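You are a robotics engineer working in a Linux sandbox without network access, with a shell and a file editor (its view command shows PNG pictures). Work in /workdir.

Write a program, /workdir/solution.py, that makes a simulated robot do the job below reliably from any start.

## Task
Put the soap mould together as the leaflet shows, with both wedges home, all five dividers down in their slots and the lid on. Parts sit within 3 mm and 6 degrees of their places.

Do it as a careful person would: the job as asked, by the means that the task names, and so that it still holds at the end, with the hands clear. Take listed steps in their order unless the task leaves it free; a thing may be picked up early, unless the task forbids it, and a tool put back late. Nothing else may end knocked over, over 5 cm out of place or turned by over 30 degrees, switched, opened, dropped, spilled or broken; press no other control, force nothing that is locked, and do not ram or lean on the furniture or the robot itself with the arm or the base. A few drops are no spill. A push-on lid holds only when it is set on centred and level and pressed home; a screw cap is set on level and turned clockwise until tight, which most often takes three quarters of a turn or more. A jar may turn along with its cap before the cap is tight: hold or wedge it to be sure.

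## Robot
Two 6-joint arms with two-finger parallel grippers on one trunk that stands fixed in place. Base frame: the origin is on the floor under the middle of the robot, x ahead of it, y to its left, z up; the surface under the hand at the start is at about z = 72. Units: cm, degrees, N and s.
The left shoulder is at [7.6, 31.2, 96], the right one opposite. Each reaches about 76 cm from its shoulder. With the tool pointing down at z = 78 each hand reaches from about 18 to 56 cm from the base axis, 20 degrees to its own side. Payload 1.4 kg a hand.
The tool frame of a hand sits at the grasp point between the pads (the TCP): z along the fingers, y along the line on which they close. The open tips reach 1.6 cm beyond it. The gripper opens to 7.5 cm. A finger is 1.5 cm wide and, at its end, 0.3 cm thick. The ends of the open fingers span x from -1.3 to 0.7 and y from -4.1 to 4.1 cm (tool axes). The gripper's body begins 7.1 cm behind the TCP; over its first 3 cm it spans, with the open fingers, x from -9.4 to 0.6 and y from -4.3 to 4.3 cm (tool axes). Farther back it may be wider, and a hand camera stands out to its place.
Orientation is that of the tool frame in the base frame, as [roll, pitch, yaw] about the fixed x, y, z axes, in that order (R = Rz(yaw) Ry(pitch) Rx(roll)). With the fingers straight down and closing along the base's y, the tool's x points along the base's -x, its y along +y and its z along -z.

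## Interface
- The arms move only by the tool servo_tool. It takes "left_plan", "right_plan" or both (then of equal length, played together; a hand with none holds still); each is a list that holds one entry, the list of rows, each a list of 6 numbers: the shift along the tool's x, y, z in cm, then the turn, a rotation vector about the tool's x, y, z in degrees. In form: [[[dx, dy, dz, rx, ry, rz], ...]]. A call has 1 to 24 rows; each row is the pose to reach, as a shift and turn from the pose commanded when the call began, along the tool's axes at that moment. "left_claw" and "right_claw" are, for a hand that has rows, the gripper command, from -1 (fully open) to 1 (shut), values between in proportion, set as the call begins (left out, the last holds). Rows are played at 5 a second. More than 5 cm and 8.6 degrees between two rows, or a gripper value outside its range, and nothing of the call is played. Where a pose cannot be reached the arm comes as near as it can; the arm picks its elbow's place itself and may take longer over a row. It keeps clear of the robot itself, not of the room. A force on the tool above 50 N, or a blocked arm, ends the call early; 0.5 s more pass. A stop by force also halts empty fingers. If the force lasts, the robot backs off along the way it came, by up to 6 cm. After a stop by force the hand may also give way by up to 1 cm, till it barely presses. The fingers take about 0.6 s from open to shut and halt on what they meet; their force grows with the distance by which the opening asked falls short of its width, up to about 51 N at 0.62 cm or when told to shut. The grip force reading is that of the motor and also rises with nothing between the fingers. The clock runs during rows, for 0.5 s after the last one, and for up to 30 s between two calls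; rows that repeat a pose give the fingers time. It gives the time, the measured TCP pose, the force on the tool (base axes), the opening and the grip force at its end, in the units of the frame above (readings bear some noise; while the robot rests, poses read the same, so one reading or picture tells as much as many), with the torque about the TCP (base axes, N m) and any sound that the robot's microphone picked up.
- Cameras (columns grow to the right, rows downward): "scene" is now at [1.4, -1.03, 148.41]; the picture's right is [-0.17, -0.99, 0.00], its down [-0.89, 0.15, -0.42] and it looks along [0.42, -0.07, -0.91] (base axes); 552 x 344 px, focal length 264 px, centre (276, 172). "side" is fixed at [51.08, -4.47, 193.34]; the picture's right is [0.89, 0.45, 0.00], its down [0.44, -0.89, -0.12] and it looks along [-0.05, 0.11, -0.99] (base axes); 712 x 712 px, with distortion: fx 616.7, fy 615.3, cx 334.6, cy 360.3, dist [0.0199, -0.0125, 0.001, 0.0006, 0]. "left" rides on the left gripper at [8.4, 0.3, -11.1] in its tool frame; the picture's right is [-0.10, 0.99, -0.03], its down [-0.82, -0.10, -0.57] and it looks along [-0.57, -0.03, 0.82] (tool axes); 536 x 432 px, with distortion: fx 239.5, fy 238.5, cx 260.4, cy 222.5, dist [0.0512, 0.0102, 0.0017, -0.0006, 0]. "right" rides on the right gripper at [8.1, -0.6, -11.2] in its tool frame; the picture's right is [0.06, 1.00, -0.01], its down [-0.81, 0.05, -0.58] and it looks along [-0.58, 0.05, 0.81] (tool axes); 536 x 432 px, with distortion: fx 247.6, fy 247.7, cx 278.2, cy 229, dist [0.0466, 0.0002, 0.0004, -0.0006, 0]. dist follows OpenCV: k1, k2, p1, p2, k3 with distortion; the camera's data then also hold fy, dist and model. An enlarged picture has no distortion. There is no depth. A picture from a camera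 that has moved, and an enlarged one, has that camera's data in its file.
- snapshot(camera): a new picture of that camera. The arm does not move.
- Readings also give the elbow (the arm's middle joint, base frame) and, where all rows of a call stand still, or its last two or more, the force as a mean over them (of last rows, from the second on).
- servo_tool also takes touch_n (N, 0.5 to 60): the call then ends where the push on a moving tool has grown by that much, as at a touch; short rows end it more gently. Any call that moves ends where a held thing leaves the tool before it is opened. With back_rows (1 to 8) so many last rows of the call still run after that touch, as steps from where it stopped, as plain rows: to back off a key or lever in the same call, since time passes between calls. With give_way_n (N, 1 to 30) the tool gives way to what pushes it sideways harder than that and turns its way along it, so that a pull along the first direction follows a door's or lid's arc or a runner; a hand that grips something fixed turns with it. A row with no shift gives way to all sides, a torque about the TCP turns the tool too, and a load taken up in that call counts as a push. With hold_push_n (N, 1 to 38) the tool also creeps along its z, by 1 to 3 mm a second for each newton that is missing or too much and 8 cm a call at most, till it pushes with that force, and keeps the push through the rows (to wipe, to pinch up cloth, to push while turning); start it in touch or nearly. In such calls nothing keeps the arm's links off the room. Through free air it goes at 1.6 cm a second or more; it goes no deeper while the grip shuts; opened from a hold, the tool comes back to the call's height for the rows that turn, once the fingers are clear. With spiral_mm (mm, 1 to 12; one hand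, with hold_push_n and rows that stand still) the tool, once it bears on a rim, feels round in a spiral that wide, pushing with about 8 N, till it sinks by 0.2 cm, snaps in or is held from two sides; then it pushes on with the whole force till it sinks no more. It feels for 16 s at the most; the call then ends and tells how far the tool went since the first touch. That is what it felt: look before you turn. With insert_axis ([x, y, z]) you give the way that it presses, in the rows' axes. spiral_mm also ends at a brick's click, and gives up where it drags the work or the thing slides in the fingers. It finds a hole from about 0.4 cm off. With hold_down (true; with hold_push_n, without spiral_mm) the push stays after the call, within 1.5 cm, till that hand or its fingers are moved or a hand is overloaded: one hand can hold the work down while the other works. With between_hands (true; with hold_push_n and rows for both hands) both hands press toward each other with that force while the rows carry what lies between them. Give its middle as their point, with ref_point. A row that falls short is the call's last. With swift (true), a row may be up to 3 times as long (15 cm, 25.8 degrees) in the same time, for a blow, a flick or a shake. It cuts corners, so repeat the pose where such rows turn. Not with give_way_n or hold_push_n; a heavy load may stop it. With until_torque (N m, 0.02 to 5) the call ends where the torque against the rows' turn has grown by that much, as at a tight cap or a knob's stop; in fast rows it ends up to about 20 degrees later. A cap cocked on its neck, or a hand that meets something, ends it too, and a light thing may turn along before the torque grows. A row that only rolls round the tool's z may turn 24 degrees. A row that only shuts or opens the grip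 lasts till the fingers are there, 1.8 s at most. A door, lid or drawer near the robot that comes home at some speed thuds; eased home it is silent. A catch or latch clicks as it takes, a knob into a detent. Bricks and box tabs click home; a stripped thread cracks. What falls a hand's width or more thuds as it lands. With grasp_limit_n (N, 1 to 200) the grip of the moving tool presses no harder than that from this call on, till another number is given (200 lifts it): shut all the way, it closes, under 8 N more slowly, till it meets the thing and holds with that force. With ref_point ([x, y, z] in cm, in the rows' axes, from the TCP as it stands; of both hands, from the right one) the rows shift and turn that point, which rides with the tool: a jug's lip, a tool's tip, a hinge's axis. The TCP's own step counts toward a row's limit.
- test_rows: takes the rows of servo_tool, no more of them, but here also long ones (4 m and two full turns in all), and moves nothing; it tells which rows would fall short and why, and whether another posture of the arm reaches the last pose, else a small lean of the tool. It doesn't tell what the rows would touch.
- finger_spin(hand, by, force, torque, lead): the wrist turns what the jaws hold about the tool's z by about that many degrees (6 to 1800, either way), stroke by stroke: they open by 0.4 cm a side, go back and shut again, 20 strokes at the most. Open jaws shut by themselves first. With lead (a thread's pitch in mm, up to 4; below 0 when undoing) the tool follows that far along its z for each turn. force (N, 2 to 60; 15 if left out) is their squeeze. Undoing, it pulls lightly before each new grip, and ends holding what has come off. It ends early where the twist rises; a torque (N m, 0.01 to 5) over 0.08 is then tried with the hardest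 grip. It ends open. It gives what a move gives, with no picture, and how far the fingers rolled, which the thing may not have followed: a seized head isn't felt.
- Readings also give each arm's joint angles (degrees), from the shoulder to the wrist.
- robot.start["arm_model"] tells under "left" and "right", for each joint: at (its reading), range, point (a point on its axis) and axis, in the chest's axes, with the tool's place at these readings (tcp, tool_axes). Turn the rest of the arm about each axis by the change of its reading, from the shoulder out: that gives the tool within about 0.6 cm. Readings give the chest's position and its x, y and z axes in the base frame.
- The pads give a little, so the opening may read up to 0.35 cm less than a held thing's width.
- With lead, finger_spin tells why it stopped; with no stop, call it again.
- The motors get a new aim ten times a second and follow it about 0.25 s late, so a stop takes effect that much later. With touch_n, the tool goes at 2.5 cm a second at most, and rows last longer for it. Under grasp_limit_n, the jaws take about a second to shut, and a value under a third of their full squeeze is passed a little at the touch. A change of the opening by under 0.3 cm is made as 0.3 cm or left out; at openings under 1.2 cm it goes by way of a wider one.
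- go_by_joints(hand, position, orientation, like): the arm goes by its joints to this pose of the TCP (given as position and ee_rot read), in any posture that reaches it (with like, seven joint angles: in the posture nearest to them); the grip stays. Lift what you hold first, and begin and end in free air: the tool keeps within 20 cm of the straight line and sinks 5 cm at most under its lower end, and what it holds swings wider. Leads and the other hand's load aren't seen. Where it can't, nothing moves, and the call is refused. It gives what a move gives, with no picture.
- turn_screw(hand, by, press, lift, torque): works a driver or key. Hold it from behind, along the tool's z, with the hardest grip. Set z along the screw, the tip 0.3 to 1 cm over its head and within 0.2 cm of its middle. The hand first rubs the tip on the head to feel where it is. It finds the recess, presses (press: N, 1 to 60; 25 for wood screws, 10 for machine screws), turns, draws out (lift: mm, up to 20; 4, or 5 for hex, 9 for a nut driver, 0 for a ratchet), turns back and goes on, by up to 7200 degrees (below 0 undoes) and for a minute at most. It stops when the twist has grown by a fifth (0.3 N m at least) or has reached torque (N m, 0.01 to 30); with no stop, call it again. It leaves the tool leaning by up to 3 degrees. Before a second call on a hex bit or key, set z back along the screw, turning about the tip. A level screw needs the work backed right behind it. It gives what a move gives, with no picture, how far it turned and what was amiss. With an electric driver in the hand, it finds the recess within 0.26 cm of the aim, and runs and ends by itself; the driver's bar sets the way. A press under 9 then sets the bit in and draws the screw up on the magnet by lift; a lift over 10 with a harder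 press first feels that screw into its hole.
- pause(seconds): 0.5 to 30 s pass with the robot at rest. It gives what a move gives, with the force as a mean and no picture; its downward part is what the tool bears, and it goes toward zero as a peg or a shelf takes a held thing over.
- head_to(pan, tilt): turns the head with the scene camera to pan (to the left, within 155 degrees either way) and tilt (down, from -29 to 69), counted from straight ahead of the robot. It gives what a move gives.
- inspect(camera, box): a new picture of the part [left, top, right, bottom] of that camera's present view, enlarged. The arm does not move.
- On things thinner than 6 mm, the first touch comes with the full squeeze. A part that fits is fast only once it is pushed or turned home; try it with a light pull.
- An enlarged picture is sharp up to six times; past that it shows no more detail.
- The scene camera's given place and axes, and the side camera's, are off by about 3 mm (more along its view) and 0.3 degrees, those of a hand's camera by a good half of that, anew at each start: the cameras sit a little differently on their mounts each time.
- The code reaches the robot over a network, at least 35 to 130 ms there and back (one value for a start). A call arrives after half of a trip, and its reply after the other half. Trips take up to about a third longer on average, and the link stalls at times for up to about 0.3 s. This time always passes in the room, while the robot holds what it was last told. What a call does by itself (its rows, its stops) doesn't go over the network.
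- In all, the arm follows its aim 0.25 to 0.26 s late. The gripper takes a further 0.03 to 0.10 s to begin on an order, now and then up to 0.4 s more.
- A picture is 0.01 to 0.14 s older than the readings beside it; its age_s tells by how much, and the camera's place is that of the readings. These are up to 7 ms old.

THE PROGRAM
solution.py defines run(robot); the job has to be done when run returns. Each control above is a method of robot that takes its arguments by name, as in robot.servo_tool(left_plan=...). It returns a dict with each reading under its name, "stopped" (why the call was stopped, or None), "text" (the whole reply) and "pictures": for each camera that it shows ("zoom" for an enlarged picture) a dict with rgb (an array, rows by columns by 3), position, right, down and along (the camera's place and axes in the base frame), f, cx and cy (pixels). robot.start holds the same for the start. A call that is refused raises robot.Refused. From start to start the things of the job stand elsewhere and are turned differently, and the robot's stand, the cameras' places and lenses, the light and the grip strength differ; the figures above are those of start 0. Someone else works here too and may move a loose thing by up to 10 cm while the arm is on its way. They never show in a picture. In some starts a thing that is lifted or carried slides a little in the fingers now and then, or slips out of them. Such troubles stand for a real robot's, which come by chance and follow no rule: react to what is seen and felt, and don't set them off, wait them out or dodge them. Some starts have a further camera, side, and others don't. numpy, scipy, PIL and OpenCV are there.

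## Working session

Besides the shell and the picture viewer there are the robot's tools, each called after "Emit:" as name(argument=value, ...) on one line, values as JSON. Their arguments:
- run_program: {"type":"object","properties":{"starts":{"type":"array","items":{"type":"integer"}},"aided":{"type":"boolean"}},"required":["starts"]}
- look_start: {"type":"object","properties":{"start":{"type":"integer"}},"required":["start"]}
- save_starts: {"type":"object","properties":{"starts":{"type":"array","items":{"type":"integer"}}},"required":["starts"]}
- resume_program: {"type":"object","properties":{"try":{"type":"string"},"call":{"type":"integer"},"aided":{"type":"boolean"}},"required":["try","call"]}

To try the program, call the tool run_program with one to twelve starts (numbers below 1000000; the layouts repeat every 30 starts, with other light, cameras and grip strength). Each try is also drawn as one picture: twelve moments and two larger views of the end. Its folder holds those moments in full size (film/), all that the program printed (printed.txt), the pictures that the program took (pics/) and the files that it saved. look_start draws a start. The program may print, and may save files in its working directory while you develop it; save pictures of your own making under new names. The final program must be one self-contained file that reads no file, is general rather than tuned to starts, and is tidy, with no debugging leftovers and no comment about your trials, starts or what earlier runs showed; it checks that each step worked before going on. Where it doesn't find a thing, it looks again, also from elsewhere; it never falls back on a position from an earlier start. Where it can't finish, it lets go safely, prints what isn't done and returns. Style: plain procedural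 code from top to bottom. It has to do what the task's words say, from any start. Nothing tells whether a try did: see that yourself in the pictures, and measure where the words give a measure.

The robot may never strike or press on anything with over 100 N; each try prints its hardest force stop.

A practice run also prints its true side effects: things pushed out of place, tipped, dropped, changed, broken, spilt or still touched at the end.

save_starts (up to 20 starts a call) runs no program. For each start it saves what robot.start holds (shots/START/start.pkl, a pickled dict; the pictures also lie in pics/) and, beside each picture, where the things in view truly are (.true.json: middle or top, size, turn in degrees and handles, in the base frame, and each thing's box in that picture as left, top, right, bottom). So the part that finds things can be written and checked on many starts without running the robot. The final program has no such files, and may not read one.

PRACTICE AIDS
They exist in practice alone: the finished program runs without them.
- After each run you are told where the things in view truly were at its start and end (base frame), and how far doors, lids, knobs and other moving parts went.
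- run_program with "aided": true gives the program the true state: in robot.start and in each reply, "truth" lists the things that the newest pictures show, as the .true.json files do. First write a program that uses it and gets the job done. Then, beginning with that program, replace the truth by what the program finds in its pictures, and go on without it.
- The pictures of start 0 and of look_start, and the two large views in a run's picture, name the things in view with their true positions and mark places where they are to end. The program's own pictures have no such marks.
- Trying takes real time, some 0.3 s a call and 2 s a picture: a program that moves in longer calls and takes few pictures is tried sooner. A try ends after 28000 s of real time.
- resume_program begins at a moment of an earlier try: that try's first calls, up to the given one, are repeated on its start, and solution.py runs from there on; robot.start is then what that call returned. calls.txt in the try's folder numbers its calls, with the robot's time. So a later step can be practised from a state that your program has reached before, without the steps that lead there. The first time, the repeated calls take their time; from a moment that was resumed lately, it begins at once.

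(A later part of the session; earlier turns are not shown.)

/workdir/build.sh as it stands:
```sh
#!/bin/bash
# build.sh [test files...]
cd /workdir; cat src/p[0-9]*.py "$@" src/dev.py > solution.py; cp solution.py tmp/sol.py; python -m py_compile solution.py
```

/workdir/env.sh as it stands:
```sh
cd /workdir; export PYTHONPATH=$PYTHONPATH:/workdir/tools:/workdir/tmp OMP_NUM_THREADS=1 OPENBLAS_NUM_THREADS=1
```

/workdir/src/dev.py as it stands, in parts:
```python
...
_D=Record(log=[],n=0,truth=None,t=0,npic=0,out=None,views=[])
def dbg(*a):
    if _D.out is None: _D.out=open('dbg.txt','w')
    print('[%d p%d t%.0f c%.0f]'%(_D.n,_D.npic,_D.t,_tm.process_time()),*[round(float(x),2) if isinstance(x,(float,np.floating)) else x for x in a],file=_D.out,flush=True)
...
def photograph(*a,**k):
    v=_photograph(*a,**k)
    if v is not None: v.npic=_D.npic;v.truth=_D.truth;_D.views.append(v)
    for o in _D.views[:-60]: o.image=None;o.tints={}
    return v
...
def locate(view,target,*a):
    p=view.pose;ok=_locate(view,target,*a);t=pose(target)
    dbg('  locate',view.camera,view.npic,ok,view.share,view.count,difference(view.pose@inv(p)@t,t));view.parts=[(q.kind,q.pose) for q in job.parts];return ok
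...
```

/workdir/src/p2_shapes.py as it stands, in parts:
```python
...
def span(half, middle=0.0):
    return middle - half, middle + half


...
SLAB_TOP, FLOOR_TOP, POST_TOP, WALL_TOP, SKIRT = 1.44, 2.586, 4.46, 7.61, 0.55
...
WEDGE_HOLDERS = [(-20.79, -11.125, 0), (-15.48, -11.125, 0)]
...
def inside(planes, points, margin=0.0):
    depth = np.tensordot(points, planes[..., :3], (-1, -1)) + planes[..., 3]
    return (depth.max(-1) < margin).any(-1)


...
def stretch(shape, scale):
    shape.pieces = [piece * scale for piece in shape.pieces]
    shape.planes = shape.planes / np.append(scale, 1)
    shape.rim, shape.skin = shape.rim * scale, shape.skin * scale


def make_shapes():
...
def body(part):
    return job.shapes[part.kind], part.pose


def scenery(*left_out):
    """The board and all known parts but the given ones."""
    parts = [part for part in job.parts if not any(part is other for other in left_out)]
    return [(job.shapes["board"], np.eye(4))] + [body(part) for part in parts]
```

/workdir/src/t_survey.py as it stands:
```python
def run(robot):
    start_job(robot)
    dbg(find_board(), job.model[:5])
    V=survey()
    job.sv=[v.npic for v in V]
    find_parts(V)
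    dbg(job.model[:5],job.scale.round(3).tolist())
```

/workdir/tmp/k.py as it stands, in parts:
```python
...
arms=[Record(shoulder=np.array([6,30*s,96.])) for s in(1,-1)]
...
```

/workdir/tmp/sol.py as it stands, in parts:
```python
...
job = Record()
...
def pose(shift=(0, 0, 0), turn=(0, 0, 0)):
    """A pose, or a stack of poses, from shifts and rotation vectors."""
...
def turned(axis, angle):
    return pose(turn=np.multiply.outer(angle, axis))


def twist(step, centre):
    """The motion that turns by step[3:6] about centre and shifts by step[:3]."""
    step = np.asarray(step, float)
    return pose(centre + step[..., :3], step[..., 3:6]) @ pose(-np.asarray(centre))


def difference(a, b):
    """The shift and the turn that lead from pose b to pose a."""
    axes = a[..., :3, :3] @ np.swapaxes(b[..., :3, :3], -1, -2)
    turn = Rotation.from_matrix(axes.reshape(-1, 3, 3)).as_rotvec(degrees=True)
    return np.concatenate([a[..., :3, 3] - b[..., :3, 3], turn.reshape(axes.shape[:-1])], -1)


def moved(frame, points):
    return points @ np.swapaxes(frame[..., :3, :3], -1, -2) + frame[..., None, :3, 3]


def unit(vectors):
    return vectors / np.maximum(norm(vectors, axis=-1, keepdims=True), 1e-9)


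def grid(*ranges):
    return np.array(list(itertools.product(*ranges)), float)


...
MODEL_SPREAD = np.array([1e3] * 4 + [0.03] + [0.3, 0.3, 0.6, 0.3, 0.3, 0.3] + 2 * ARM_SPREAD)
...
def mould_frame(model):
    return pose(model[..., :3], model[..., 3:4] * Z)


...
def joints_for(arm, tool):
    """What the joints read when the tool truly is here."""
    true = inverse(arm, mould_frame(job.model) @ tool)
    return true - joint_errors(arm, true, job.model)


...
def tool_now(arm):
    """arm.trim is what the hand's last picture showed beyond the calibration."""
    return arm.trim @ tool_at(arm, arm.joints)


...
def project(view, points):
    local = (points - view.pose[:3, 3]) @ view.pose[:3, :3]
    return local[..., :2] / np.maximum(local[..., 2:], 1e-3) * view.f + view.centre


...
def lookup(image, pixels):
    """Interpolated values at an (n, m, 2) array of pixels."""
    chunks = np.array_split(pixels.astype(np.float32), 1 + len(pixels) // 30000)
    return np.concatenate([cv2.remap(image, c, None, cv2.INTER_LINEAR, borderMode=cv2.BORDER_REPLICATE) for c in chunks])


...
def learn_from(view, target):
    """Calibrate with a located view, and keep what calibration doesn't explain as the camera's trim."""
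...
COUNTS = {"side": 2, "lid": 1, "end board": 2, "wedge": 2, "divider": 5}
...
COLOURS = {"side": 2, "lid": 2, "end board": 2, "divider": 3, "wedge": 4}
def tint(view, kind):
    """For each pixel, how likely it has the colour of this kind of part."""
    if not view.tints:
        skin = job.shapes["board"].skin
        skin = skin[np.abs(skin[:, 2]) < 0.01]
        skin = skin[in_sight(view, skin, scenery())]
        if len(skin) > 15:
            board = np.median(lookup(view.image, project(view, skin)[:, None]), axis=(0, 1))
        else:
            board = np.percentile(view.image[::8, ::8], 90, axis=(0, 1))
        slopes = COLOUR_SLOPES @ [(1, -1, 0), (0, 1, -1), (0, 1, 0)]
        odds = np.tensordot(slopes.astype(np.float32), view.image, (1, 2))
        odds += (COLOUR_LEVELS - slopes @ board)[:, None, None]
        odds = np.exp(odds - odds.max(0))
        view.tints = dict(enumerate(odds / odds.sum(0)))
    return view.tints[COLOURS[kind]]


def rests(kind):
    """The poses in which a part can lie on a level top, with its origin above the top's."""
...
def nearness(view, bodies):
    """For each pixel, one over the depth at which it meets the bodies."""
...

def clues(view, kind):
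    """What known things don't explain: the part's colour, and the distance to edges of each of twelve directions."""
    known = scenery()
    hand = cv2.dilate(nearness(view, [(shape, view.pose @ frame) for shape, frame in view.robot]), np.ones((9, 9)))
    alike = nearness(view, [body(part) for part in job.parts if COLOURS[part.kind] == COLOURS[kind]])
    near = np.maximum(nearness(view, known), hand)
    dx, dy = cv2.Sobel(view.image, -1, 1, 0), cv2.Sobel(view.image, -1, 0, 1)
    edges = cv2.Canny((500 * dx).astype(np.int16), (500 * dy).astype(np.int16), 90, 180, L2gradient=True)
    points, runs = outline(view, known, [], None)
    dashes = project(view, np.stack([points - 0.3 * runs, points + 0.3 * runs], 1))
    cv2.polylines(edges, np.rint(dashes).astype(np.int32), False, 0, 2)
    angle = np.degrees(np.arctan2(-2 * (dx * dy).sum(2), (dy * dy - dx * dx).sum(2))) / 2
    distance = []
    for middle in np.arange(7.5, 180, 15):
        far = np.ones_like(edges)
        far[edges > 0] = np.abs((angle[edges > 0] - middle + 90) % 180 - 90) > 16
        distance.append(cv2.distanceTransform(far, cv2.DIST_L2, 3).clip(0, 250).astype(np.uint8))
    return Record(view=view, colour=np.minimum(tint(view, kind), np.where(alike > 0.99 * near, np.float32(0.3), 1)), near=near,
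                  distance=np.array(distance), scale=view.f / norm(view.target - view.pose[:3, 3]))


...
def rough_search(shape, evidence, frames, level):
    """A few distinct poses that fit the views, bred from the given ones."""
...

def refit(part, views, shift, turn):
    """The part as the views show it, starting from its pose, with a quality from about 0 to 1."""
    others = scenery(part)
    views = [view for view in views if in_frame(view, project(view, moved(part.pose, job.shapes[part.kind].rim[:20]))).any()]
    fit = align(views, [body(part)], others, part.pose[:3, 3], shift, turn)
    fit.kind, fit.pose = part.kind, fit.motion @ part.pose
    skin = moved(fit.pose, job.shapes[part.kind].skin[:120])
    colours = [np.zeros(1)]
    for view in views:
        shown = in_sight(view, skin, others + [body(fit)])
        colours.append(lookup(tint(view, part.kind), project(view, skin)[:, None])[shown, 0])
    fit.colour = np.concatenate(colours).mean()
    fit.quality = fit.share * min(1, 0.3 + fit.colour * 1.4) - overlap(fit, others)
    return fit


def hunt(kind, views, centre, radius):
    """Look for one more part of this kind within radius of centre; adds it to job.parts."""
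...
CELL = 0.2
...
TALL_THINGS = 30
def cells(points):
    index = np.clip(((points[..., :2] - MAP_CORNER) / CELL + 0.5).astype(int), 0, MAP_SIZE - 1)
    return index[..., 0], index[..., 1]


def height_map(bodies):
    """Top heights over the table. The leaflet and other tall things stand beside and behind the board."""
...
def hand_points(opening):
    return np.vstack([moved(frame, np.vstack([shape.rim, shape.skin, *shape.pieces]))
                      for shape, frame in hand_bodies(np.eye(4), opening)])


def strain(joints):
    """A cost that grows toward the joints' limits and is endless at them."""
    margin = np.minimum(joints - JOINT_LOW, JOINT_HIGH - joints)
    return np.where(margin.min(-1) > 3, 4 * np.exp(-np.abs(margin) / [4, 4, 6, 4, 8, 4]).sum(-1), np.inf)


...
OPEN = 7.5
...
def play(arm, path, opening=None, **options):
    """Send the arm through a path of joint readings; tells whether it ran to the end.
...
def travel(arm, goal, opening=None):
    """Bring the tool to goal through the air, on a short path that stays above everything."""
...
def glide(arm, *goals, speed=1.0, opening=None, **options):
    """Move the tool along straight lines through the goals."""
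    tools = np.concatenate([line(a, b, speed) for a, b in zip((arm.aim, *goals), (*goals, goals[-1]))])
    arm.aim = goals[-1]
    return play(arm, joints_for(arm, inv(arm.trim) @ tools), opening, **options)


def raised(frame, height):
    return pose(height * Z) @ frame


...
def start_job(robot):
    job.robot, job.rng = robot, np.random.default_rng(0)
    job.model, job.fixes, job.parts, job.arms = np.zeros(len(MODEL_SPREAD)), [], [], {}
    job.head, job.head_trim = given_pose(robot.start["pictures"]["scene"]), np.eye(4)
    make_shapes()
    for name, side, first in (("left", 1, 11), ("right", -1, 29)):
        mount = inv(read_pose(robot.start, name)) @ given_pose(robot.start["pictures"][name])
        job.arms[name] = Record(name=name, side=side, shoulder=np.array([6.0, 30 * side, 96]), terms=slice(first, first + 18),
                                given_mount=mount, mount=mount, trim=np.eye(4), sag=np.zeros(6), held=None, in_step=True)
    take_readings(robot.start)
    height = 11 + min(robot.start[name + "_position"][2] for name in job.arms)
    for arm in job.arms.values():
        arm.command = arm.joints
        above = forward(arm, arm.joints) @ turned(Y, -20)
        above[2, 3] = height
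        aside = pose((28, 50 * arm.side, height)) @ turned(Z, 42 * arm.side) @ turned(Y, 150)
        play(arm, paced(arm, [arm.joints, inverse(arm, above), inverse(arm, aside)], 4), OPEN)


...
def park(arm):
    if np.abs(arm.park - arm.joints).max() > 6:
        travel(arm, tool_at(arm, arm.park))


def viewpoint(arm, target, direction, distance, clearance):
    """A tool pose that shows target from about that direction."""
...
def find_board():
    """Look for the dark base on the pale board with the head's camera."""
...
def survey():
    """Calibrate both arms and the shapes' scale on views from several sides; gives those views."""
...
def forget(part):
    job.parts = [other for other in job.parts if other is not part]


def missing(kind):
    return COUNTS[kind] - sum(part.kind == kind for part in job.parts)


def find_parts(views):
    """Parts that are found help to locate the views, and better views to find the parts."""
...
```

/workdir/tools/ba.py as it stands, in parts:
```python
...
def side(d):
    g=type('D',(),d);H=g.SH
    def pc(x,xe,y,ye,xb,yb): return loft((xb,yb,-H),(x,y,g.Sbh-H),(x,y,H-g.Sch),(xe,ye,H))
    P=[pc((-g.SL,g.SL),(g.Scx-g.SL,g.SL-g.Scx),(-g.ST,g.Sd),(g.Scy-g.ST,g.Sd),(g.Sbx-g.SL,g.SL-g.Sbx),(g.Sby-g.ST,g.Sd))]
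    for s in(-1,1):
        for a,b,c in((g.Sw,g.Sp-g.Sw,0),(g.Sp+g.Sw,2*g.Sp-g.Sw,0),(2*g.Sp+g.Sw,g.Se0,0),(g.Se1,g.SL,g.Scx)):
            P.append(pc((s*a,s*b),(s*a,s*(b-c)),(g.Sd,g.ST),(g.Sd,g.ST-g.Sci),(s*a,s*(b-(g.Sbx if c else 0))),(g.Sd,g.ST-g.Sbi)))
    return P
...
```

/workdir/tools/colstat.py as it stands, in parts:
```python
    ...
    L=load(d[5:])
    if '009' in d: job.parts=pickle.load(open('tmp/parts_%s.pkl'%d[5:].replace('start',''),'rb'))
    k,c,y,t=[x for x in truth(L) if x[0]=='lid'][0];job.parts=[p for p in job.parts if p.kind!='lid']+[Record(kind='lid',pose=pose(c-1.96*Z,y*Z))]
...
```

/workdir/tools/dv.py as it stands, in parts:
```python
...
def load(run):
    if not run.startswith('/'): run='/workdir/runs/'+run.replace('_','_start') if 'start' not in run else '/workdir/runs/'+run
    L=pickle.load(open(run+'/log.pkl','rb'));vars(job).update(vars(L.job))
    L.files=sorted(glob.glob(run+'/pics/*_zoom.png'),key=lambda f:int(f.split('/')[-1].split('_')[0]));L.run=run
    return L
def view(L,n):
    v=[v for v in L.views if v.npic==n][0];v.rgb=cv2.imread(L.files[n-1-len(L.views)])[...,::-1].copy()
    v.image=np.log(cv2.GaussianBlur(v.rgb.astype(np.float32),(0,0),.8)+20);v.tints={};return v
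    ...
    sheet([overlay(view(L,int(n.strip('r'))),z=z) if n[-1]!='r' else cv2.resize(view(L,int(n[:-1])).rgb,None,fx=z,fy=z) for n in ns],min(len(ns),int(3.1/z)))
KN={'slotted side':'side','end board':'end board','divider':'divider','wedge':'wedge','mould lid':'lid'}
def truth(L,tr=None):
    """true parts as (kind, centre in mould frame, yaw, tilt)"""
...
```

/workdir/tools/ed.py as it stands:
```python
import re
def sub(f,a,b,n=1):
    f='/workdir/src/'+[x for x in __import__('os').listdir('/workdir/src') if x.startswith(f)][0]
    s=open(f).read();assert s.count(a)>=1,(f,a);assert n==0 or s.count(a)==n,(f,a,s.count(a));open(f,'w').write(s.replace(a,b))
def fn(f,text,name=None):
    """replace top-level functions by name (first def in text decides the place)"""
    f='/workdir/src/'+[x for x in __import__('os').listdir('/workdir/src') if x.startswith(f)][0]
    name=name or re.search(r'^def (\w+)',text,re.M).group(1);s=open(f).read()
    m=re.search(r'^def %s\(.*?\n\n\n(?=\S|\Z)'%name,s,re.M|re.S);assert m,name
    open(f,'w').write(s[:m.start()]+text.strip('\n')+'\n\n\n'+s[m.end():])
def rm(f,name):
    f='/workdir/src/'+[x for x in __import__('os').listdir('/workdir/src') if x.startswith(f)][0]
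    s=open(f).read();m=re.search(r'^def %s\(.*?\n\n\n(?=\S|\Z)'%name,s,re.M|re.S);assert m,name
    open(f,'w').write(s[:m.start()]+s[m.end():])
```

```bash
. /workdir/env.sh; cd /workdir; python - <<'E'
from ed import *
sub('p6','''        skin = skin[np.abs(skin[:, 2]) < 0.01]
''','''        skin = skin[(np.abs(skin[:, 2]) < 0.01) & ((skin[:, 0] < 14) | (skin[:, 1] < -10))]
''')
sub('p6','''        if len(skin) > 15:
            board = np.median(lookup(view.image, project(view, skin)[:, None]), axis=(0, 1))
        else:
            board = np.percentile(view.image[::8, ::8], 90, axis=(0, 1))
''','''        if len(skin) > 30:
            job.board_colour[view.camera] = np.median(lookup(view.image, project(view, skin)[:, None]), axis=(0, 1))
        board = job.board_colour.get(view.camera, np.median(view.image[::8, ::8], axis=(0, 1)))
''')
sub('p8','job.model, job.fixes, job.parts, job.arms = np.zeros(len(MODEL_SPREAD)), [], [], {}','job.model, job.fixes, job.parts, job.arms, job.board_colour = np.zeros(len(MODEL_SPREAD)), [], [], {}, {}')
E
./build.sh src/t_survey.py; sed -i 's/vars(job).update(vars(L.job))/job.board_colour={};vars(job).update(vars(L.job))/' tools/dv.py
cat >> tools/dv.py <<'E'
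def reshape():
    sc=job.scale;make_shapes();job.scale=sc
    for s in job.shapes.values(): stretch(s,sc)
E
python - <<'E'
from dv import *
for r in('1','12','19','8','4'):
    L=load('010_'+r);reshape();job.parts=[p for p in job.parts if p.kind!='lid'];V=[view(L,n) for n in job.sv]
    p=hunt('lid',V,np.array([27,6,2.]),13);print(p.quality,p.pose[:3,3]+1.96*Z-[x for x in truth(L) if x[0]=='lid'][0][1])
    pickle.dump(job.parts,open(f'tmp/parts_010_{r}.pkl','wb'))
# sag statistics
for r in('1','12','19','8'):
    L=load('010_'+r)
    for a in job.arms.values(): print(a.joints,a.command-a.joints)
E
```

```text
0.8084577114427861 [ 0.07 -0.04 -0.07]
0.8587179487179487 [-0.04  0.   -0.14]
0.9102486355366889 [-0.32  0.02 -0.04]
0.8813847900113507 [ 0.05  0.06 -0.14]
0.8426383808827115 [-0.08 -0.02 -0.08]
[  8.4  -25.65  96.1   72.77 -29.06  33.73] [ 0.09 -0.34 -0.38  0.28 -0.33  0.5 ]
[-19.06   3.22  86.3   79.08  46.65  10.04] [-0.07 -0.28 -0.12  0.55  0.07  0.19]
[ 12.38   0.11  71.89  75.49 -40.39   4.49] [-0.09 -0.12 -0.73  0.3  -0.11 -0.16]
[-14.69  -2.64  76.69  71.17  39.25  10.85] [ 0.02 -0.51  0.45 -0.73  0.42  0.21]
[ -3.06 -19.75  92.89  69.13 -30.74  16.75] [-0.2   0.25 -0.35 -0.05 -0.2  -0.12]
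[-28.71  -9.19  90.54  77.28  36.06  29.56] [-0.17 -0.66  0.54  0.3   0.27  0.37]
[ -2.25 -21.7   87.56  73.   -30.36  16.7 ] [-0.13 -0.3   0.55 -0.73  0.03 -0.05]
[-27.83  -7.08  84.35  76.38  45.05  28.57] [-0.1  -0.54  0.28  0.24  0.45  0.27]
```

```bash
. /workdir/env.sh; cd /workdir; cat > src/p9a_planning.py <<'E'
# ---------------------------------------------------------------- planning

SYMMETRIES = {"side": [0 * X, Y], "end board": [0 * X, X, Y, Z], "divider": [0 * X, X, Y, Z], "wedge": [0 * X], "lid": [0 * X, Z]}
PINCH_DEPTH = 1.3
REGRASP_COST = 12


def station(kind, frame, way, in_mould=False):
    """Somewhere to put a part. way lists its shifts along its own y and upward as it goes in."""
    return Record(kind=kind, pose=frame, way=np.array(way) * job.scale[1:], in_mould=in_mould)


def places():
    """The places in the mould, in the leaflet's order."""
    into_groove = [(0.35, 3.7), (0.35, 2.2), (-0.1, 1.5), (-0.05, 0)]
    into_slots = [(0, 5.7), (0, 4.2), (0, 2.2), (0, 0)]
    into_pocket = [(-0.25, 6.9), (-0.25, 5), (-0.2, 2.2), (0, 0)]
    rows = [("side", (0, y, 4.523), yaw, into_groove) for y, yaw in ((4.56, 180), (-4.535, 0))]
    rows += [("end board", (x, 0.012, 5.106), 90, into_slots) for x in span(8.847)]
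    rows += [("wedge", (x, -6.52, 3.7), 0, into_pocket) for x in span(6.288)]
    rows += [("divider", (2.794 * i, 0.012, 5.106), 90, into_slots) for i in range(-2, 3)]
    rows += [("lid", (0, 0.012, WALL_TOP - SKIRT), 0, [(0, 1.5), (0, 0)])]
    return [station(kind, pose(job.scale * centre, yaw * Z), way, True) for kind, centre, yaw, way in rows]


def between_sides(place):
    """The place of a plate, moved to where the slots of the two sides have come to lie."""
    sides = [part for part in job.parts if part.kind == "side" and part.place is not None]
    if place.kind not in ("end board", "divider") or len(sides) < 2:
        return place.pose
    near, far = np.clip([side.pose[0, 3] for side in sorted(sides, key=lambda side: side.pose[1, 3])], -0.1, 0.1)
    return twist([(near + far) / 2, 0, 0, 0, 0, np.degrees((near - far) / 8.3)], place.pose[:3, 3]) @ place.pose


def variants(kind, frame):
    return frame @ pose(turn=180 * np.array(SYMMETRIES[kind]))


def pinches(kind):
    """Where a part can be pinched: point, closing axis, width and cost."""
    if kind == "lid":
        return [((0, 0, 2.7), turned(Z, yaw)[:3, 0], 2.7, 0) for yaw in range(0, 180, 15)]
    if kind == "wedge":
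        return ([((0, y, z), X, 2.28, 3 * (z - 1.55)) for y in (-0.5, 0, 0.5) for z in (1.55, 1.75, 1.95)]
                + [((x, 0, z), Y, 2.56, 3 * (z - 1.55) + abs(x)) for x in (-0.5, 0, 0.5) for z in (1.55, 1.75, 1.95)]
                + [((x, 0.9, 0), Z, 4.52, 3) for x in span(0.4)] + [((x, -0.6, 1.55), Z, 1.43, 3) for x in span(0.4)]
                + [((x, 0.81, -0.1), Y, 0.94, 3) for x in span(0.4)] + [((0, 0.8, z), X, 2.28, 1) for z in (-1, 0.3)])
    half, width, spots = {"side": (3.083, 1.344, (-7, -4.2, -1.4, 1.4, 4.2, 7)), "end board": (2.52, 1.152, (-1.5, 0, 1.5)),
                          "divider": (2.52, 0.28, (-1.5, 0, 1.5))}[kind]
    return [((x, 0, z), Y, width, 1.2 * abs(x) / max(spots)) for x in spots for z in span(half - PINCH_DEPTH)]


def grasp_set(kind):
    """Tool poses in the part's frame, with their widths and costs."""
    tools, widths, costs = [], [], []
    shape = job.shapes[kind]
    for point, axis, width, cost in pinches(kind):
        width *= norm(axis * job.scale)
        onto_axis = turned(unit(np.cross(Y, axis)), np.degrees(np.arccos(np.clip(axis[1], -1, 1))))
        around = pose(job.scale * point) @ onto_axis @ turned(Y, np.arange(0, 360, 7.5))
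        around = np.concatenate([around, around @ turned(Z, 180)]) @ pose(-Z)
        around = around[~inside(shape.planes, moved(around, hand_points(width + 0.6)[::2]), 0.1).any(1)]
        tools.extend(around)
        widths += [width] * len(around)
        costs += [cost] * len(around)
    return Record(tools=np.array(tools), widths=np.array(widths), costs=np.array(costs))


def room_around(part):
    """The heights of all but this part, and the distance to it from the points of a grid."""
    heights = height_map(scenery(part))
    level = np.array([cv2.distanceTransform(np.uint8(heights < z), cv2.DIST_L2, 3) for z in np.arange(-0.05, 12, CELL)])
    level = np.minimum(level, 9) ** 2
    squares = level.copy()
    for k in range(1, 9):
        np.minimum(squares[k:], level[:-k] + k * k, out=squares[k:])
    return Record(distance=np.sqrt(squares) * CELL, nearby=ndimage.maximum_filter(np.where(heights < TALL_THINGS, heights, 0), 23))


def clearance(room, points):
    level = np.clip(points[..., 2] / CELL + 0.5, 0, len(room.distance) - 1).astype(int)
    return room.distance[(level, *cells(points))]


def lift_out(kind, frames, room):
    """How far a part has to rise from these poses to be above what stands near."""
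    points = moved(frames, job.shapes[kind].rim[:120])
    return np.maximum((room.nearby[cells(points)] - points[..., 2]).max(-1) + 1.2, 4)


def grasp_costs(kind, frames, room):
    """For each pose, hand and grasp: the cost; and for each pose and grasp: the room beside the fingers."""
    grasps = job.grasps[kind]
    upward = np.einsum("pi,gij->pgj", frames[:, 2, :3], grasps.tools[:, :3, :3])
    at, by = np.nonzero((upward[..., 2] < -0.25) & (np.abs(upward[..., 1]) < 0.75))
    tools = frames[at] @ grasps.tools[by]
    shut, apart = hand_points(0), hand_points(1) - hand_points(0)
    from_tip = norm(shut - 1.6 * Z, axis=1)
    chosen = np.random.default_rng(0).random(len(shut)) < 0.08 + np.exp(-from_tip / 1.5)
    gap = np.full(len(tools), 9.0)
    for point, spread, distance in zip(shut[chosen], apart[chosen], from_tip[chosen]):
        local = point + spread * (grasps.widths[by, None] + 0.5)
        gap = np.minimum(gap, clearance(room, np.einsum("nij,nj->ni", tools[:, :3, :3], local) + tools[:, :3, 3]) - 0.04 * distance)
    cost = grasps.costs[by] + np.where(gap > 0.05, 5 * np.exp(-gap / 0.25), np.inf) + 2 * (1 + tools[:, 2, 2])
    above = raised(tools, lift_out(kind, frames, room)[at, None] + 0.5)
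    costs, gaps = np.full((len(frames), 2, len(grasps.tools)), np.inf), np.zeros(upward.shape[:2])
    gaps[at, by] = gap
    for hand, arm in enumerate(job.arms.values()):
        costs[at, hand, by] = cost + np.maximum(strain(joints_for(arm, tools)), strain(joints_for(arm, above)))
    return costs, gaps


def leaned(frame, angle, height):
    """An upright side, turned about a line along it at this height above its middle."""
    return twist([0, 0, 0, *frame[:3, 0] * angle], frame[:3, 3] + height * job.scale[2] * Z) @ frame


def leaning_costs(kind, frames, room):
    """Like grasp_costs, but the hand may lean across a side that it can't reach otherwise; also gives that lean."""
    angles = np.arange(-42, 43, 6) if kind == "side" else np.zeros(1)
    costs, gaps = grasp_costs(kind, np.array([leaned(f, a, 3.083 - PINCH_DEPTH) for a in angles for f in frames]), room)
    costs = costs.reshape(len(angles), len(frames), 2, -1) + (np.abs(angles) / 5 + (angles != 0))[:, None, None, None]
    return costs.min(0), np.split(gaps, len(angles))[len(angles) // 2], angles[costs.argmin(0)]


def rest_stations(kind, room):
    """Where a part can be put down to be taken anew."""
    spots = grid((-9, -3, 3, 9), (-13, -17), [0], np.arange(0, 360, 20))
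    frames = (pose(spots[:, :3], spots[:, 3:] * Z)[:, None] @ rests(kind)[:None if kind == "wedge" else 1]).reshape(-1, 4, 4)
    free = room.nearby[cells(moved(frames, job.shapes[kind].rim[:120]))].max(1) < 0.2
    stations = [station(kind, frame, [(0, 1.2), (0, 0.1)]) for frame in job.rng.permutation(frames[free])[:250]]
    if kind == "wedge":
        for holder in np.array(WEDGE_HOLDERS):
            if clearance(room, job.scale * (holder + 4 * Z)) > 0.5:
                stations.append(station(kind, pose(job.scale * (holder + (0, -0.81, 2.26))), [(-0.1, 3.7), (-0.1, 2.1), (0, 0)]))
    return stations


def plan(part, place):
    """The next move on the cheapest way of the part to its place, or None."""
    kind, room = part.kind, room_around(part)
    picking, gaps, pick_leans = (values[0] for values in leaning_costs(kind, part.pose[None], room))
    stations = [Record(kind=kind, pose=frame, way=place.way, in_mould=True) for frame in variants(kind, between_sides(place))]
    ends = len(stations)
    for direct in (True, False):
        if not direct:
            stations += rest_stations(kind, room)
        costs, _, leans = leaning_costs(kind, np.array([s.pose for s in stations]), room)
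        to_go = np.where(np.arange(len(stations)) < ends, 0, np.inf)
        for _ in range(2):
            to_go[ends:] = REGRASP_COST + (costs + (costs + to_go[:, None, None]).min(0)).min((1, 2))[ends:]
        total = picking + costs + to_go[:, None, None]
        if total.min() < REGRASP_COST + 6:
            break
    if not np.isfinite(total.min()):
        return None
    to, hand, by = np.unravel_index(total.argmin(), total.shape)
    return Record(part=part, arm=list(job.arms.values())[hand], grasp=job.grasps[kind].tools[by], width=job.grasps[kind].widths[by],
                  slack=0.5 + min(gaps[by] * 1.2, 0.9), lift=lift_out(kind, part.pose, room), pick_lean=pick_leans[hand, by],
                  put_lean=leans[to, hand, by], station=stations[to], cost=total.min())


E
cat > tools/t_plan.py <<'E'
from dv import *
def show(m):
    t=m.part.pose@m.grasp;u=m.station.pose@m.grasp;A=lambda t:np.degrees(np.arcsin(t[2,0]))
    return '%s%s%.0f'%(m.part.kind[0],m.arm.name[0].upper(),m.cost)+('(%d,%d)'%(abs(m.pick_lean),abs(m.put_lean)) if m.pick_lean or m.put_lean else '')+('[w%.1f %d,%d]'%(m.width,A(t),A(u)) if m.part.kind=='wedge' else '')+('' if m.station.in_mould else '>%s'%('H' if len(m.station.way)==3 else '%d'%np.degrees(np.arccos(m.station.pose[2,2]))))
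for r in sys.argv[1:]:
    L=load(r.replace('runs/',''));reshape();t=time.time();o=[]
    if '009' in r or r[-2:] in('12','t8'): job.parts=pickle.load(open('tmp/parts_%s.pkl'%r.replace('runs/','').replace('start',''),'rb'))
    job.grasps={k:grasp_set(k) for k in COUNTS}
    for pl in places():
        for i in range(4):
            M=[m for m in(plan(p,pl) for p in job.parts if p.kind==pl.kind and p.place is None) if m]
            if not M: o.append(pl.kind[0]+'NONE');break
            m=min(M,key=lambda m:m.cost);o.append(show(m));m.part.pose=m.station.pose
            if m.station.in_mould: m.part.place=pl;break
    print(r[-7:],*o,'%.0fs'%(time.time()-t),flush=True)
E
./build.sh src/t_survey.py; (timeout 560 python tools/t_plan.py runs/010_start{1,4,8,9,10,12,14,15} > tmp/h1.txt 2>&1 &  timeout 560 python tools/t_plan.py runs/010_start{16,18,19,20} 009_{0,2,11,13} > tmp/h2.txt 2>&1; wait); cat tmp/h1.txt tmp/h2.txt
```

```text
_start1 sL4 sL1 eL0 eL13>0 eR0 wL27[w2.6 -44,45]>0 wR4[w2.3 -30,-30] wL30[w1.5 37,-52]>89 wR5[w2.3 30,-59] dR1 dR1 dR1 dR1 dR0 lR1 16s
_start4 sR12(30,6) sR5 eR1 eR7 wR17[w2.3 -25,29]>0 wR4[w2.3 -30,-30] wL17[w2.3 -33,22]>0 wR4[w2.3 -30,-30] dR0 dR0 dR0 dR0 dR0 lR0 14s
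_start8 sL11(6,30) sL6(12,0) eL1 eL6 wL4[w2.2 -37,-37] wL18[w2.5 29,-60]>0 wR3[w2.2 -30,-30] dR1 dR1 dR1 dR2 dR1 lR1 10s
_start9 sR2 sR1 eR0 eR1 wR5[w2.3 -30,-30] wR18[w2.3 -11,45]>0 wR5[w2.3 -22,-22] dR0 dR0 dR0 dR0 dR0 lR0 10s
start10 sL2 sL1 eL0 eL13>0 eR0 wR20[w2.5 -44,45]>0 wR4[w2.2 -30,-30] wL33[w2.5 -7,-7]>89 wR19[w2.5 29,-60]>0 wR4[w2.2 -30,-30] dR1 dR1 dR1 dR1 dR0 lR1 18s
start12 sL6(0,12) sL3 eL1 eL4 wL5[w2.3 -29,-30] wL24[w1.5 -60,29]>89 wR4[w2.3 30,-59] dR1 dR1 dR1 dR1 dR1 lR1 10s
start14 sR15(36,12) sR7(18,0) eR2 eR2 wR19[w2.5 -44,45]>0 wR4[w2.2 -30,-30] wR22[w2.5 -29,60]>0 wR4[w2.2 -30,-30] dR1 dR1 dR0 dR1 dR0 lR1 14s
start15 sR18(42,24) sR10(24,0) eR2 eR5 wR4[w2.2 -29,-30] wR19[w2.5 15,-74]>0 wR3[w2.2 -30,-30] dR1 dR1 dR1 dR1 dR1 lR1 12s
start16 sL2 sL1 eL0 eL1 wL19[w2.5 -59,29]>0 wL4[w2.2 -30,-30] wL33[w2.5 -7,-7]>89 wR19[w2.5 -52,37]>0 wR4[w2.2 -30,-30] dR1 dR1 dR1 dR0 dR0 lR0 17s
start18 sL15(18,36) sL13(30,18) eL1 eL5 wL19[w2.3 -18,-75]>0 wR5[w2.3 -37,-37] wL23[w2.3 -17,-75]>0 wR4[w2.3 -30,-30] dR2 dR2 dR1 dR1 dR1 lR1 15s
start19 sL7(0,18) sL4(6,0) eL1 eL3 wL20[w2.4 -44,45]>0 wR4[w2.2 -30,-30] wL22[w2.4 -59,29]>0 wL5[w2.2 -37,-37] dR1 dR0 dR0 dR0 dR0 lR0 14s
start20 sL9(0,30) sL2 eL1 eL13>0 eR1 wL5[w2.3 -30,-30] wR25[w1.5 -45,45]>89 wL4[w2.3 14,-75] dR1 dR1 dR1 dR1 dR1 lR1 11s
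009_0 sL7(0,18) sL4(6,0) eL1 eL3 wL6[w2.3 -38,-37] wR17[w2.3 -19,37]>0 wR4[w2.3 -30,-30] dR2 dR1 dR1 dR1 dR1 lR1 10s
009_2 sL3 sL2 eL0 eL2 wL4[w2.3 -30,-30] wR40[w4.8 -59,-60]>89 wL18[w2.6 -45,45]>0 wL3[w2.3 -30,-30] dL1 dL3 dR6 dR3 dR2 lNONE 13s
009_11 sL22(36,42) sR12(36,0) eL3 eL13>0 eR1 wL24[w2.5 -23,67]>0 wR4[w2.2 -30,-30] wR26[w2.5 -14,75]>0 wR4[w2.2 -30,-30] dR1 dR1 dR1 dR1 dR1 lR2 15s
009_13 sL15(12,42) sL9(24,0) eL1 eL13>0 eR1 wL5[w2.3 -30,-30] wL32[w2.6 -15,-15]>89 wR19[w2.6 -44,45]>0 wR4[w2.3 -30,-30] dR2 dR2 dR2 dR1 dR1 lR5 13s
```

```bash
. /workdir/env.sh; cd /workdir; cat > src/p9b_handling.py <<'E'
# ---------------------------------------------------------------- keeping track of the parts

def look(camera, target, radius, part=None):
    """A list with a located view of target, or an empty one."""
    view = photograph(camera, target, radius)
    if view is None or not (locate(view, target, 0.45, 0.6, part) or locate(view, target, 1.1, 1.5, part)):
        return []
    learn_from(view, target)
    return [view]


def look_at(part, *cameras):
    radius = 14 if part.kind in ("side", "lid") else 11
    return [view for camera in cameras for view in look(camera, part.pose[:3, 3] - Z, radius, part)]


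def track(part, views):
    """Update the pose of a part that is about where it was; tells whether the views show it."""
    if not views:
        return False
    best = refit(part, views, 0.2, 2)
    if best.quality < 0.6:
        frames = twist(job.rng.normal(size=(4000, 6)) * np.repeat([0.7, 9], 3), part.pose[:3, 3]) @ part.pose
        frames = rough_search(job.shapes[part.kind], [clues(view, part.kind, part) for view in views], frames, False)
        fits = [refit(part, views, 0.15, 2, frame) for frame in frames]
        best = max([best] + [fit for fit in fits if fit.quality > best.quality + 0.05], key=lambda fit: fit.quality)
    if best.quality > 0.45:
        part.pose, part.quality = best.pose, best.quality
    return best.quality > 0.45


def displacement(kind, a, b):
    """How far the part's edges lie apart between two poses at the most."""
    rim = job.shapes[kind].rim[:60]
    return norm(moved(a, rim) - moved(b, rim), axis=-1).max(-1)


def search(kind, centre):
    """Find a lost part: near where it was, then all over the board."""
    for arm in job.arms.values():
        park(arm)
    for target, radius in ((centre * [1, 1, 0] + 2 * Z, 14), *((np.array([x, -6.0, 2]), 20) for x in (0, -25, 25))):
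        views = [view for camera in ("scene", *job.arms) for view in look(camera, target, radius + 3)]
        arm = job.arms["left" if moved(mould_frame(job.model), target)[0, 1] > 0 else "right"]
        for direction in ((-0.5, -0.4, 1), (0.5, -0.4, 1)):
            travel(arm, viewpoint(arm, target, direction, 28, 13), OPEN)
            views += look(arm.name, target, radius + 3)
        park(arm)
        if hunt(kind, views, target, radius) is not None:
            return True
    return False


# ---------------------------------------------------------------- picking and putting

def other_arm(arm):
    return job.arms["left" if arm.name == "right" else "right"]


def grip(arm, opening, force=200):
    return play(arm, [arm.command - arm.sag] * 4, opening, grasp_limit_n=force)


def line_up(arm, part, goal, tolerance):
    """Hover and correct by sight. goal is the pose for a held part, else the tool's offset from the part."""
    for attempt in range(6):
        aim = goal @ inv(arm.hold) if arm.held else part.pose @ goal
        if not glide(arm, raised(aim, 1.5), aim, speed=0.8):
            return False
        arm.sag = arm.sag + 0.7 * (arm.command - arm.sag - arm.joints)
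        if arm.held:
            part.pose = tool_now(arm) @ arm.hold
        views = look_at(part, arm.name)
        if arm.held:
            part.pose = tool_now(arm) @ arm.hold
        fit = refit(part, views, 0.1, 1)
        if attempt == 0 or fit.quality < 0.45 or displacement(part.kind, fit.pose, part.pose) > 0.25:
            views += look_at(part, "scene", other_arm(arm).name)
            if not track(part, views):
                return False
        if arm.held:
            arm.hold = inv(tool_now(arm)) @ part.pose
            error = inv(goal) @ part.pose
        else:
            error = inv(part.pose @ goal) @ tool_now(arm)
        if (np.abs(difference(error, np.eye(4))) < tolerance * (1 + 0.15 * attempt)).all():
            break
    return True


def pick(move):
    """Take the part and lift it clear; tells whether the hand has it."""
    arm, part = move.arm, move.part
    tool = leaned(part.pose, move.pick_lean, 3.083 - PINCH_DEPTH) @ move.grasp
    top = moved(part.pose, job.shapes[part.kind].rim)[:, 2].max()
    hover = top + 0.8 - moved(tool, hand_points(move.width + 2))[:, 2].min()
    opening = move.width + move.slack + 2 * PINCH_DEPTH * abs(np.sin(np.radians(move.pick_lean)))
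    offset, planned = inv(part.pose) @ tool, part.pose
    travel(arm, raised(tool, max(hover + 1.5, move.lift)), opening)
    if not line_up(arm, part, inv(part.pose) @ raised(tool, hover), np.array([0.2, 0.12, 0.2, 1.5, 1.5, 1.5])):
        forget(part)
        return False
    if displacement(part.kind, part.pose, planned) > 1:
        return False
    tool = part.pose @ offset
    glide(arm, tool, speed=0.6)
    grip(arm, 0, 10)
    if move.pick_lean:
        tipped = leaned(part.pose, np.clip(move.pick_lean, -12, 12), -3.083)
        tool = pose((tipped @ move.grasp - part.pose @ move.grasp)[:3, 3] * [1, 1, 0]) @ tool
        glide(arm, tool, raised(tool, 2), speed=0.4)
    grip(arm, 0)
    arm.held, arm.hold = part, inv(move.grasp)
    if abs(arm.opening + 0.15 - move.width) < 0.6 and glide(arm, raised(tool, move.lift), speed=1.0):
        part.pose = tool_now(arm) @ arm.hold
        return True
    let_go(arm, opening, move.lift)
    return False


def let_go(arm, opening, lift):
    grip(arm, opening)
    arm.held = None
    glide(arm, raised(arm.aim, lift), speed=1.0)


def lag(arm):
    return tool_now(arm)[2, 3] - arm.aim[2, 3]


def sink(arm, frame):
    """Lower the held part to this pose; where it hangs on a rim, feel around. Tells whether it got there."""
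    tool = frame @ inv(arm.hold)
    if not glide(arm, tool, speed=0.45):
        return False
    for size in (0.25, 0.5):
        if lag(arm) < 0.3:
            return True
        angles = np.radians(np.arange(0, 540, 45))
        steps = size * np.column_stack([np.cos(angles), np.sin(angles), 0 * angles - 0.5, 0 * angles, 0 * angles, 3 * np.sin(1.5 * angles)])
        if not glide(arm, *(twist(steps, frame[:3, 3]) @ tool), tool, speed=0.4):
            return False
    return lag(arm) < 0.3


def put(move):
    """Bring the held part to its station and let go of it."""
    arm, part, station = move.arm, move.part, move.station
    tilted = leaned(station.pose, move.put_lean, -3.083)
    way = [pose(shift * station.pose[:3, 1] + height * Z) @ tilted for shift, height in station.way]
    way[-1] = raised(way[-1], min(abs(move.put_lean) / 35, 0.75) - 0.15)
    tolerance = np.array(TOLERANCES[part.kind]) * (1 if len(way) > 2 or station.in_mould else 2)
    if travel(arm, raised(way[0], 1.5) @ inv(arm.hold)):
        for _ in range(3):
            if not line_up(arm, part, way[0], tolerance) or all(sink(arm, frame) for frame in way[1:]):
                break
    part.pose = tool_now(arm) @ arm.hold
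    opening = move.width + 0.9
    if move.put_lean:
        lean = np.radians(move.put_lean)
        opening += 2 * PINCH_DEPTH * abs(np.sin(lean))
        grip(arm, opening)
        part.pose = station.pose
        upright = leaned(station.pose, move.put_lean, 3.083 - PINCH_DEPTH) @ inv(arm.hold)
        push = np.cross(Z, station.pose[:3, 0]) * np.sign(lean) * (opening / 2 * np.cos(lean) - 0.6 * abs(np.sin(lean)) - move.width / 2)
        glide(arm, pose(push) @ upright, upright, speed=0.3)
    let_go(arm, opening, 5)


TOLERANCES = {"side": (0.1, 0.2, 0.25, 1.5, 0.7, 0.5), "end board": (0.13, 0.08, 0.25, 1, 1, 0.7), "divider": (0.13, 0.06, 0.25, 1, 1, 0.6),
              "wedge": (0.13, 0.13, 0.25, 1.5, 1.5, 1.5), "lid": (0.1, 0.1, 0.25, 1, 0.7, 0.5)}


E
cat > src/p9c_job.py <<'E'
# ---------------------------------------------------------------- the job

def is_seated(part, place):
    return displacement(part.kind, part.pose, variants(part.kind, between_sides(place))).min() < 0.3


def fill(place):
    """Bring a part to this place; tells whether one sits there."""
    for _ in range(8):
        loose = [part for part in job.parts if part.kind == place.kind and part.place is None]
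        in_the_way = [part for part in loose if norm(part.pose[:3, 3] - place.pose[:3, 3]) < 6 and part.pose[2, 3] > 3]
        moves = [move for move in (plan(part, place) for part in in_the_way or loose) if move is not None]
        if not moves:
            return False
        move = min(moves, key=lambda move: move.cost)
        part, arm = move.part, move.arm
        park(other_arm(arm))
        if pick(move):
            put(move)
        if missing(part.kind) or not track(part, look_at(part, arm.name, "scene", other_arm(arm).name)):
            forget(part)
            search(part.kind, part.pose[:3, 3])
        for part in job.parts:
            if part.kind == place.kind and is_seated(part, place):
                part.place = place
                return True
    return False


def run(robot):
    start_job(robot)
    if not find_board():
        print("Not done: the work board with the mould's base wasn't found.")
        return
    find_parts(survey())
    job.grasps = {kind: grasp_set(kind) for kind in COUNTS}
    for place in places():
        if not fill(place):
            print(f"Not done: a {place.kind} isn't in its place, nor are the parts that come after it.")
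            break
    for arm in job.arms.values():
        park(arm)
E
python - <<'E'
from ed import *
sub('p6','def clues(view, kind):','def clues(view, kind, *left_out):')
sub('p6','''    known = scenery()
''','''    known = scenery(*left_out)
''')
sub('p6','''    alike = nearness(view, [body(part) for part in job.parts if COLOURS[part.kind] == COLOURS[kind]])
''','''    shapes = [id(job.shapes[other]) for other in COLOURS if COLOURS[other] == COLOURS[kind]]
    alike = nearness(view, [(shape, frame) for shape, frame in known if id(shape) in shapes])
''')
sub('p6','''def refit(part, views, shift, turn):
    """The part as the views show it, starting from its pose, with a quality from about 0 to 1."""
    others = scenery(part)
''','''def refit(part, views, shift, turn, start=None):
    """The part as the views show it, starting from its pose or from start, with a quality from about 0 to 1."""
    others = scenery(part)
    part = Record(kind=part.kind, pose=part.pose if start is None else start)
''')
E
cat >> src/dev.py <<'E'
def _wrap(name,before=None,after=None):
    f=globals()[name]
    def g(*a,**k):
        s=before(*a,**k) if before else None
        r=f(*a,**k)
        if after: after(r,s,*a,**k)
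        return r
    globals()[name]=g
_rel=lambda a,b:difference(inv(b)@a,np.eye(4))
def _snap(views):
    for v in views: v.parts=[(q.kind,q.pose) for q in job.parts]
_wrap('track',lambda p,v:p.pose,lambda r,s,p,v:(dbg(' track',p.kind,r,p.quality,_rel(p.pose,s),[x.npic for x in v]),_snap(v)))
_wrap('pick',lambda m:dbg('PICK',m.part.kind,m.arm.name,m.part.pose[:3,3],'w',m.width,'slack',m.slack,'cost',m.cost,'lean',m.pick_lean,m.put_lean,'to',m.station.pose[:3,3]),lambda r,s,m:dbg(' picked',r,m.arm.opening))
_wrap('put',None,lambda r,s,m:dbg(' put',r,'hold',_rel(m.arm.hold@m.grasp,np.eye(4))))
_wrap('line_up',lambda *a:_D.npic,lambda r,s,a,p,g,t:dbg(' line_up',r,_D.npic-s,_rel(p.pose,g) if a.held else _rel(tool_now(a),p.pose@g)))
_wrap('sink',lambda *a:_D.n,lambda r,s,a,*x:dbg(' sink',r,_D.n-s,lag(a),a.force))
_wrap('search',lambda k,c:dbg('SEARCH',k,c),lambda r,s,k,c:dbg(' found',r,job.parts[-1].quality,job.parts[-1].pose[:3,3],job.parts[-1].pose[2,:3]))
def _filled(r,s,pl):
    p=[p for p in job.parts if p.place is pl];V=variants(pl.kind,pl.pose)
    dbg('FILLED' if r else 'FAILED',pl.kind,*[_rel(q.pose,V[displacement(q.kind,q.pose,V).argmin()]) for q in p])
_wrap('fill',None,_filled)
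E
./build.sh
```

```text
(no output)
```

Emit:
run_program(starts=[9,16], aided=true)

```text
start 9: the program ran to its end; ended at 384 s after 204 calls; force stops 0; side effects: none; picture: runs/011_start9/film.png
truly, at the start (base frame, cm): slotted side middle [54.3, 2.6, 73.3], turned 79.0 degrees; slotted side middle [48.6, 3.8, 73.3], turned 79.0 degrees; end board middle [39.8, 12.0, 72.7], turned 79.0 degrees; end board middle [38.6, 4.1, 72.7], turned 78.0 degrees; divider middle [28.9, -38.8, 72.7], turned 82.0 degrees; divider middle [27.6, -41.6, 72.7], turned 79.0 degrees; divider middle [28.1, -44.2, 72.7], turned 75.0 degrees; divider middle [25.9, -49.6, 72.7], turned 79.0 degrees; divider middle [25.1, -53.7, 72.7], turned 79.0 degrees; wedge middle [37.0, 0.1, 72.5], turned -101.0 degrees; wedge middle [41.7, -3.2, 70.9], turned -154.0 degrees; mould lid middle [42.3, -56.4, 72.2], turned 166.0 degrees; mould board middle [39.0, -21.7, 71.2], turned -101.0 degrees; mould base middle [44.8, -22.9, 72.5], turned -101.0 degrees
truly, at the end (base frame, cm): slotted side middle [40.2, -22.1, 74.8], turned 79.0 degrees; slotted side middle [49.3, -23.8, 74.8], turned -101.0 degrees; end board middle [39.8, 12.0, 72.7], turned 79.0 degrees; end board middle [46.5, -14.2, 75.3], turned 79.0 degrees; divider middle [28.9, -38.8, 72.7], turned 82.0 degrees; divider middle [27.6, -41.6, 72.7], turned 79.0 degrees; divider middle [28.1, -44.2, 72.7], turned 75.0 degrees; divider middle [25.9, -49.6, 72.7], turned 79.0 degrees; divider middle [25.1, -53.7, 72.7], turned 79.0 degrees; wedge middle [37.0, 0.1, 72.5], turned -101.0 degrees; wedge middle [41.7, -3.2, 70.9], turned -154.0 degrees; mould lid middle [42.3, -56.4, 72.2],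 turned 166.0 degrees; mould board middle [39.0, -21.7, 71.2], turned -101.0 degrees; mould base middle [44.8, -22.9, 72.5], turned -101.0 degrees; toothpaste tube middle [22.9, -71.1, 76.6], turned -154.0 degrees
Not done: a end board isn't in its place, nor are the parts that come after it.

start 16: the program ran to its end; ended at 230 s after 148 calls; force stops 0; side effects: none; picture: runs/011_start16/film.png
truly, at the start (base frame, cm): slotted side middle [54.0, 24.0, 74.8], turned 86.0 degrees; slotted side middle [48.4, 24.4, 74.8], turned 86.0 degrees; end board middle [39.0, 31.2, 74.3], turned 86.0 degrees; end board middle [38.6, 26.1, 74.3], turned 86.0 degrees; divider middle [34.0, -15.9, 74.3], turned 96.0 degrees; divider middle [33.6, -21.4, 74.3], turned 86.0 degrees; divider middle [33.3, -25.3, 74.3], turned 86.0 degrees; divider middle [33.0, -29.2, 74.3], turned 86.0 degrees; divider middle [31.8, -34.4, 74.3], turned 87.0 degrees; wedge middle [42.0, 21.4, 72.8], turned -44.0 degrees; wedge middle [36.9, 9.3, 72.8], turned -153.0 degrees; mould lid middle [51.9, -30.3, 73.7], turned -166.0 degrees; mould board middle [42.2, -1.1, 72.6], turned -94.0 degrees; mould base middle [47.9, -1.5, 74.0], turned -94.0 degrees
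truly, at the end (base frame, cm): slotted side middle [46.5, -1.4, 75.0], turned 85.0 degrees; slotted side middle [52.3, -1.8, 76.3], turned -94.0 degrees; end board middle [39.0, 31.2, 74.3], turned 86.0 degrees; end board middle [38.6, 26.1, 74.3], turned 86.0 degrees; divider middle [34.0, -15.9, 74.3], turned 96.0 degrees; divider middle [33.6, -21.4, 74.3], turned 86.0 degrees; divider middle [33.3, -25.3, 74.3], turned 86.0 degrees; divider middle [33.0, -29.2, 74.3], turned 86.0 degrees; divider middle [31.8, -34.4, 74.3], turned 87.0 degrees; wedge middle [42.0, 21.4, 72.8], turned -43.0 degrees; wedge middle [36.9, 9.3, 72.8], turned -154.0 degrees; mould lid middle [51.9, -30.3, 73.7], turned -166.0 degrees; mould board middle [42.2, -1.1, 72.6], turned -94.0 degrees; mould base middle [47.9, -1.5, 74.0], turned -94.0 degrees
Not done: a side isn't in its place, nor are the parts that come after it.
```

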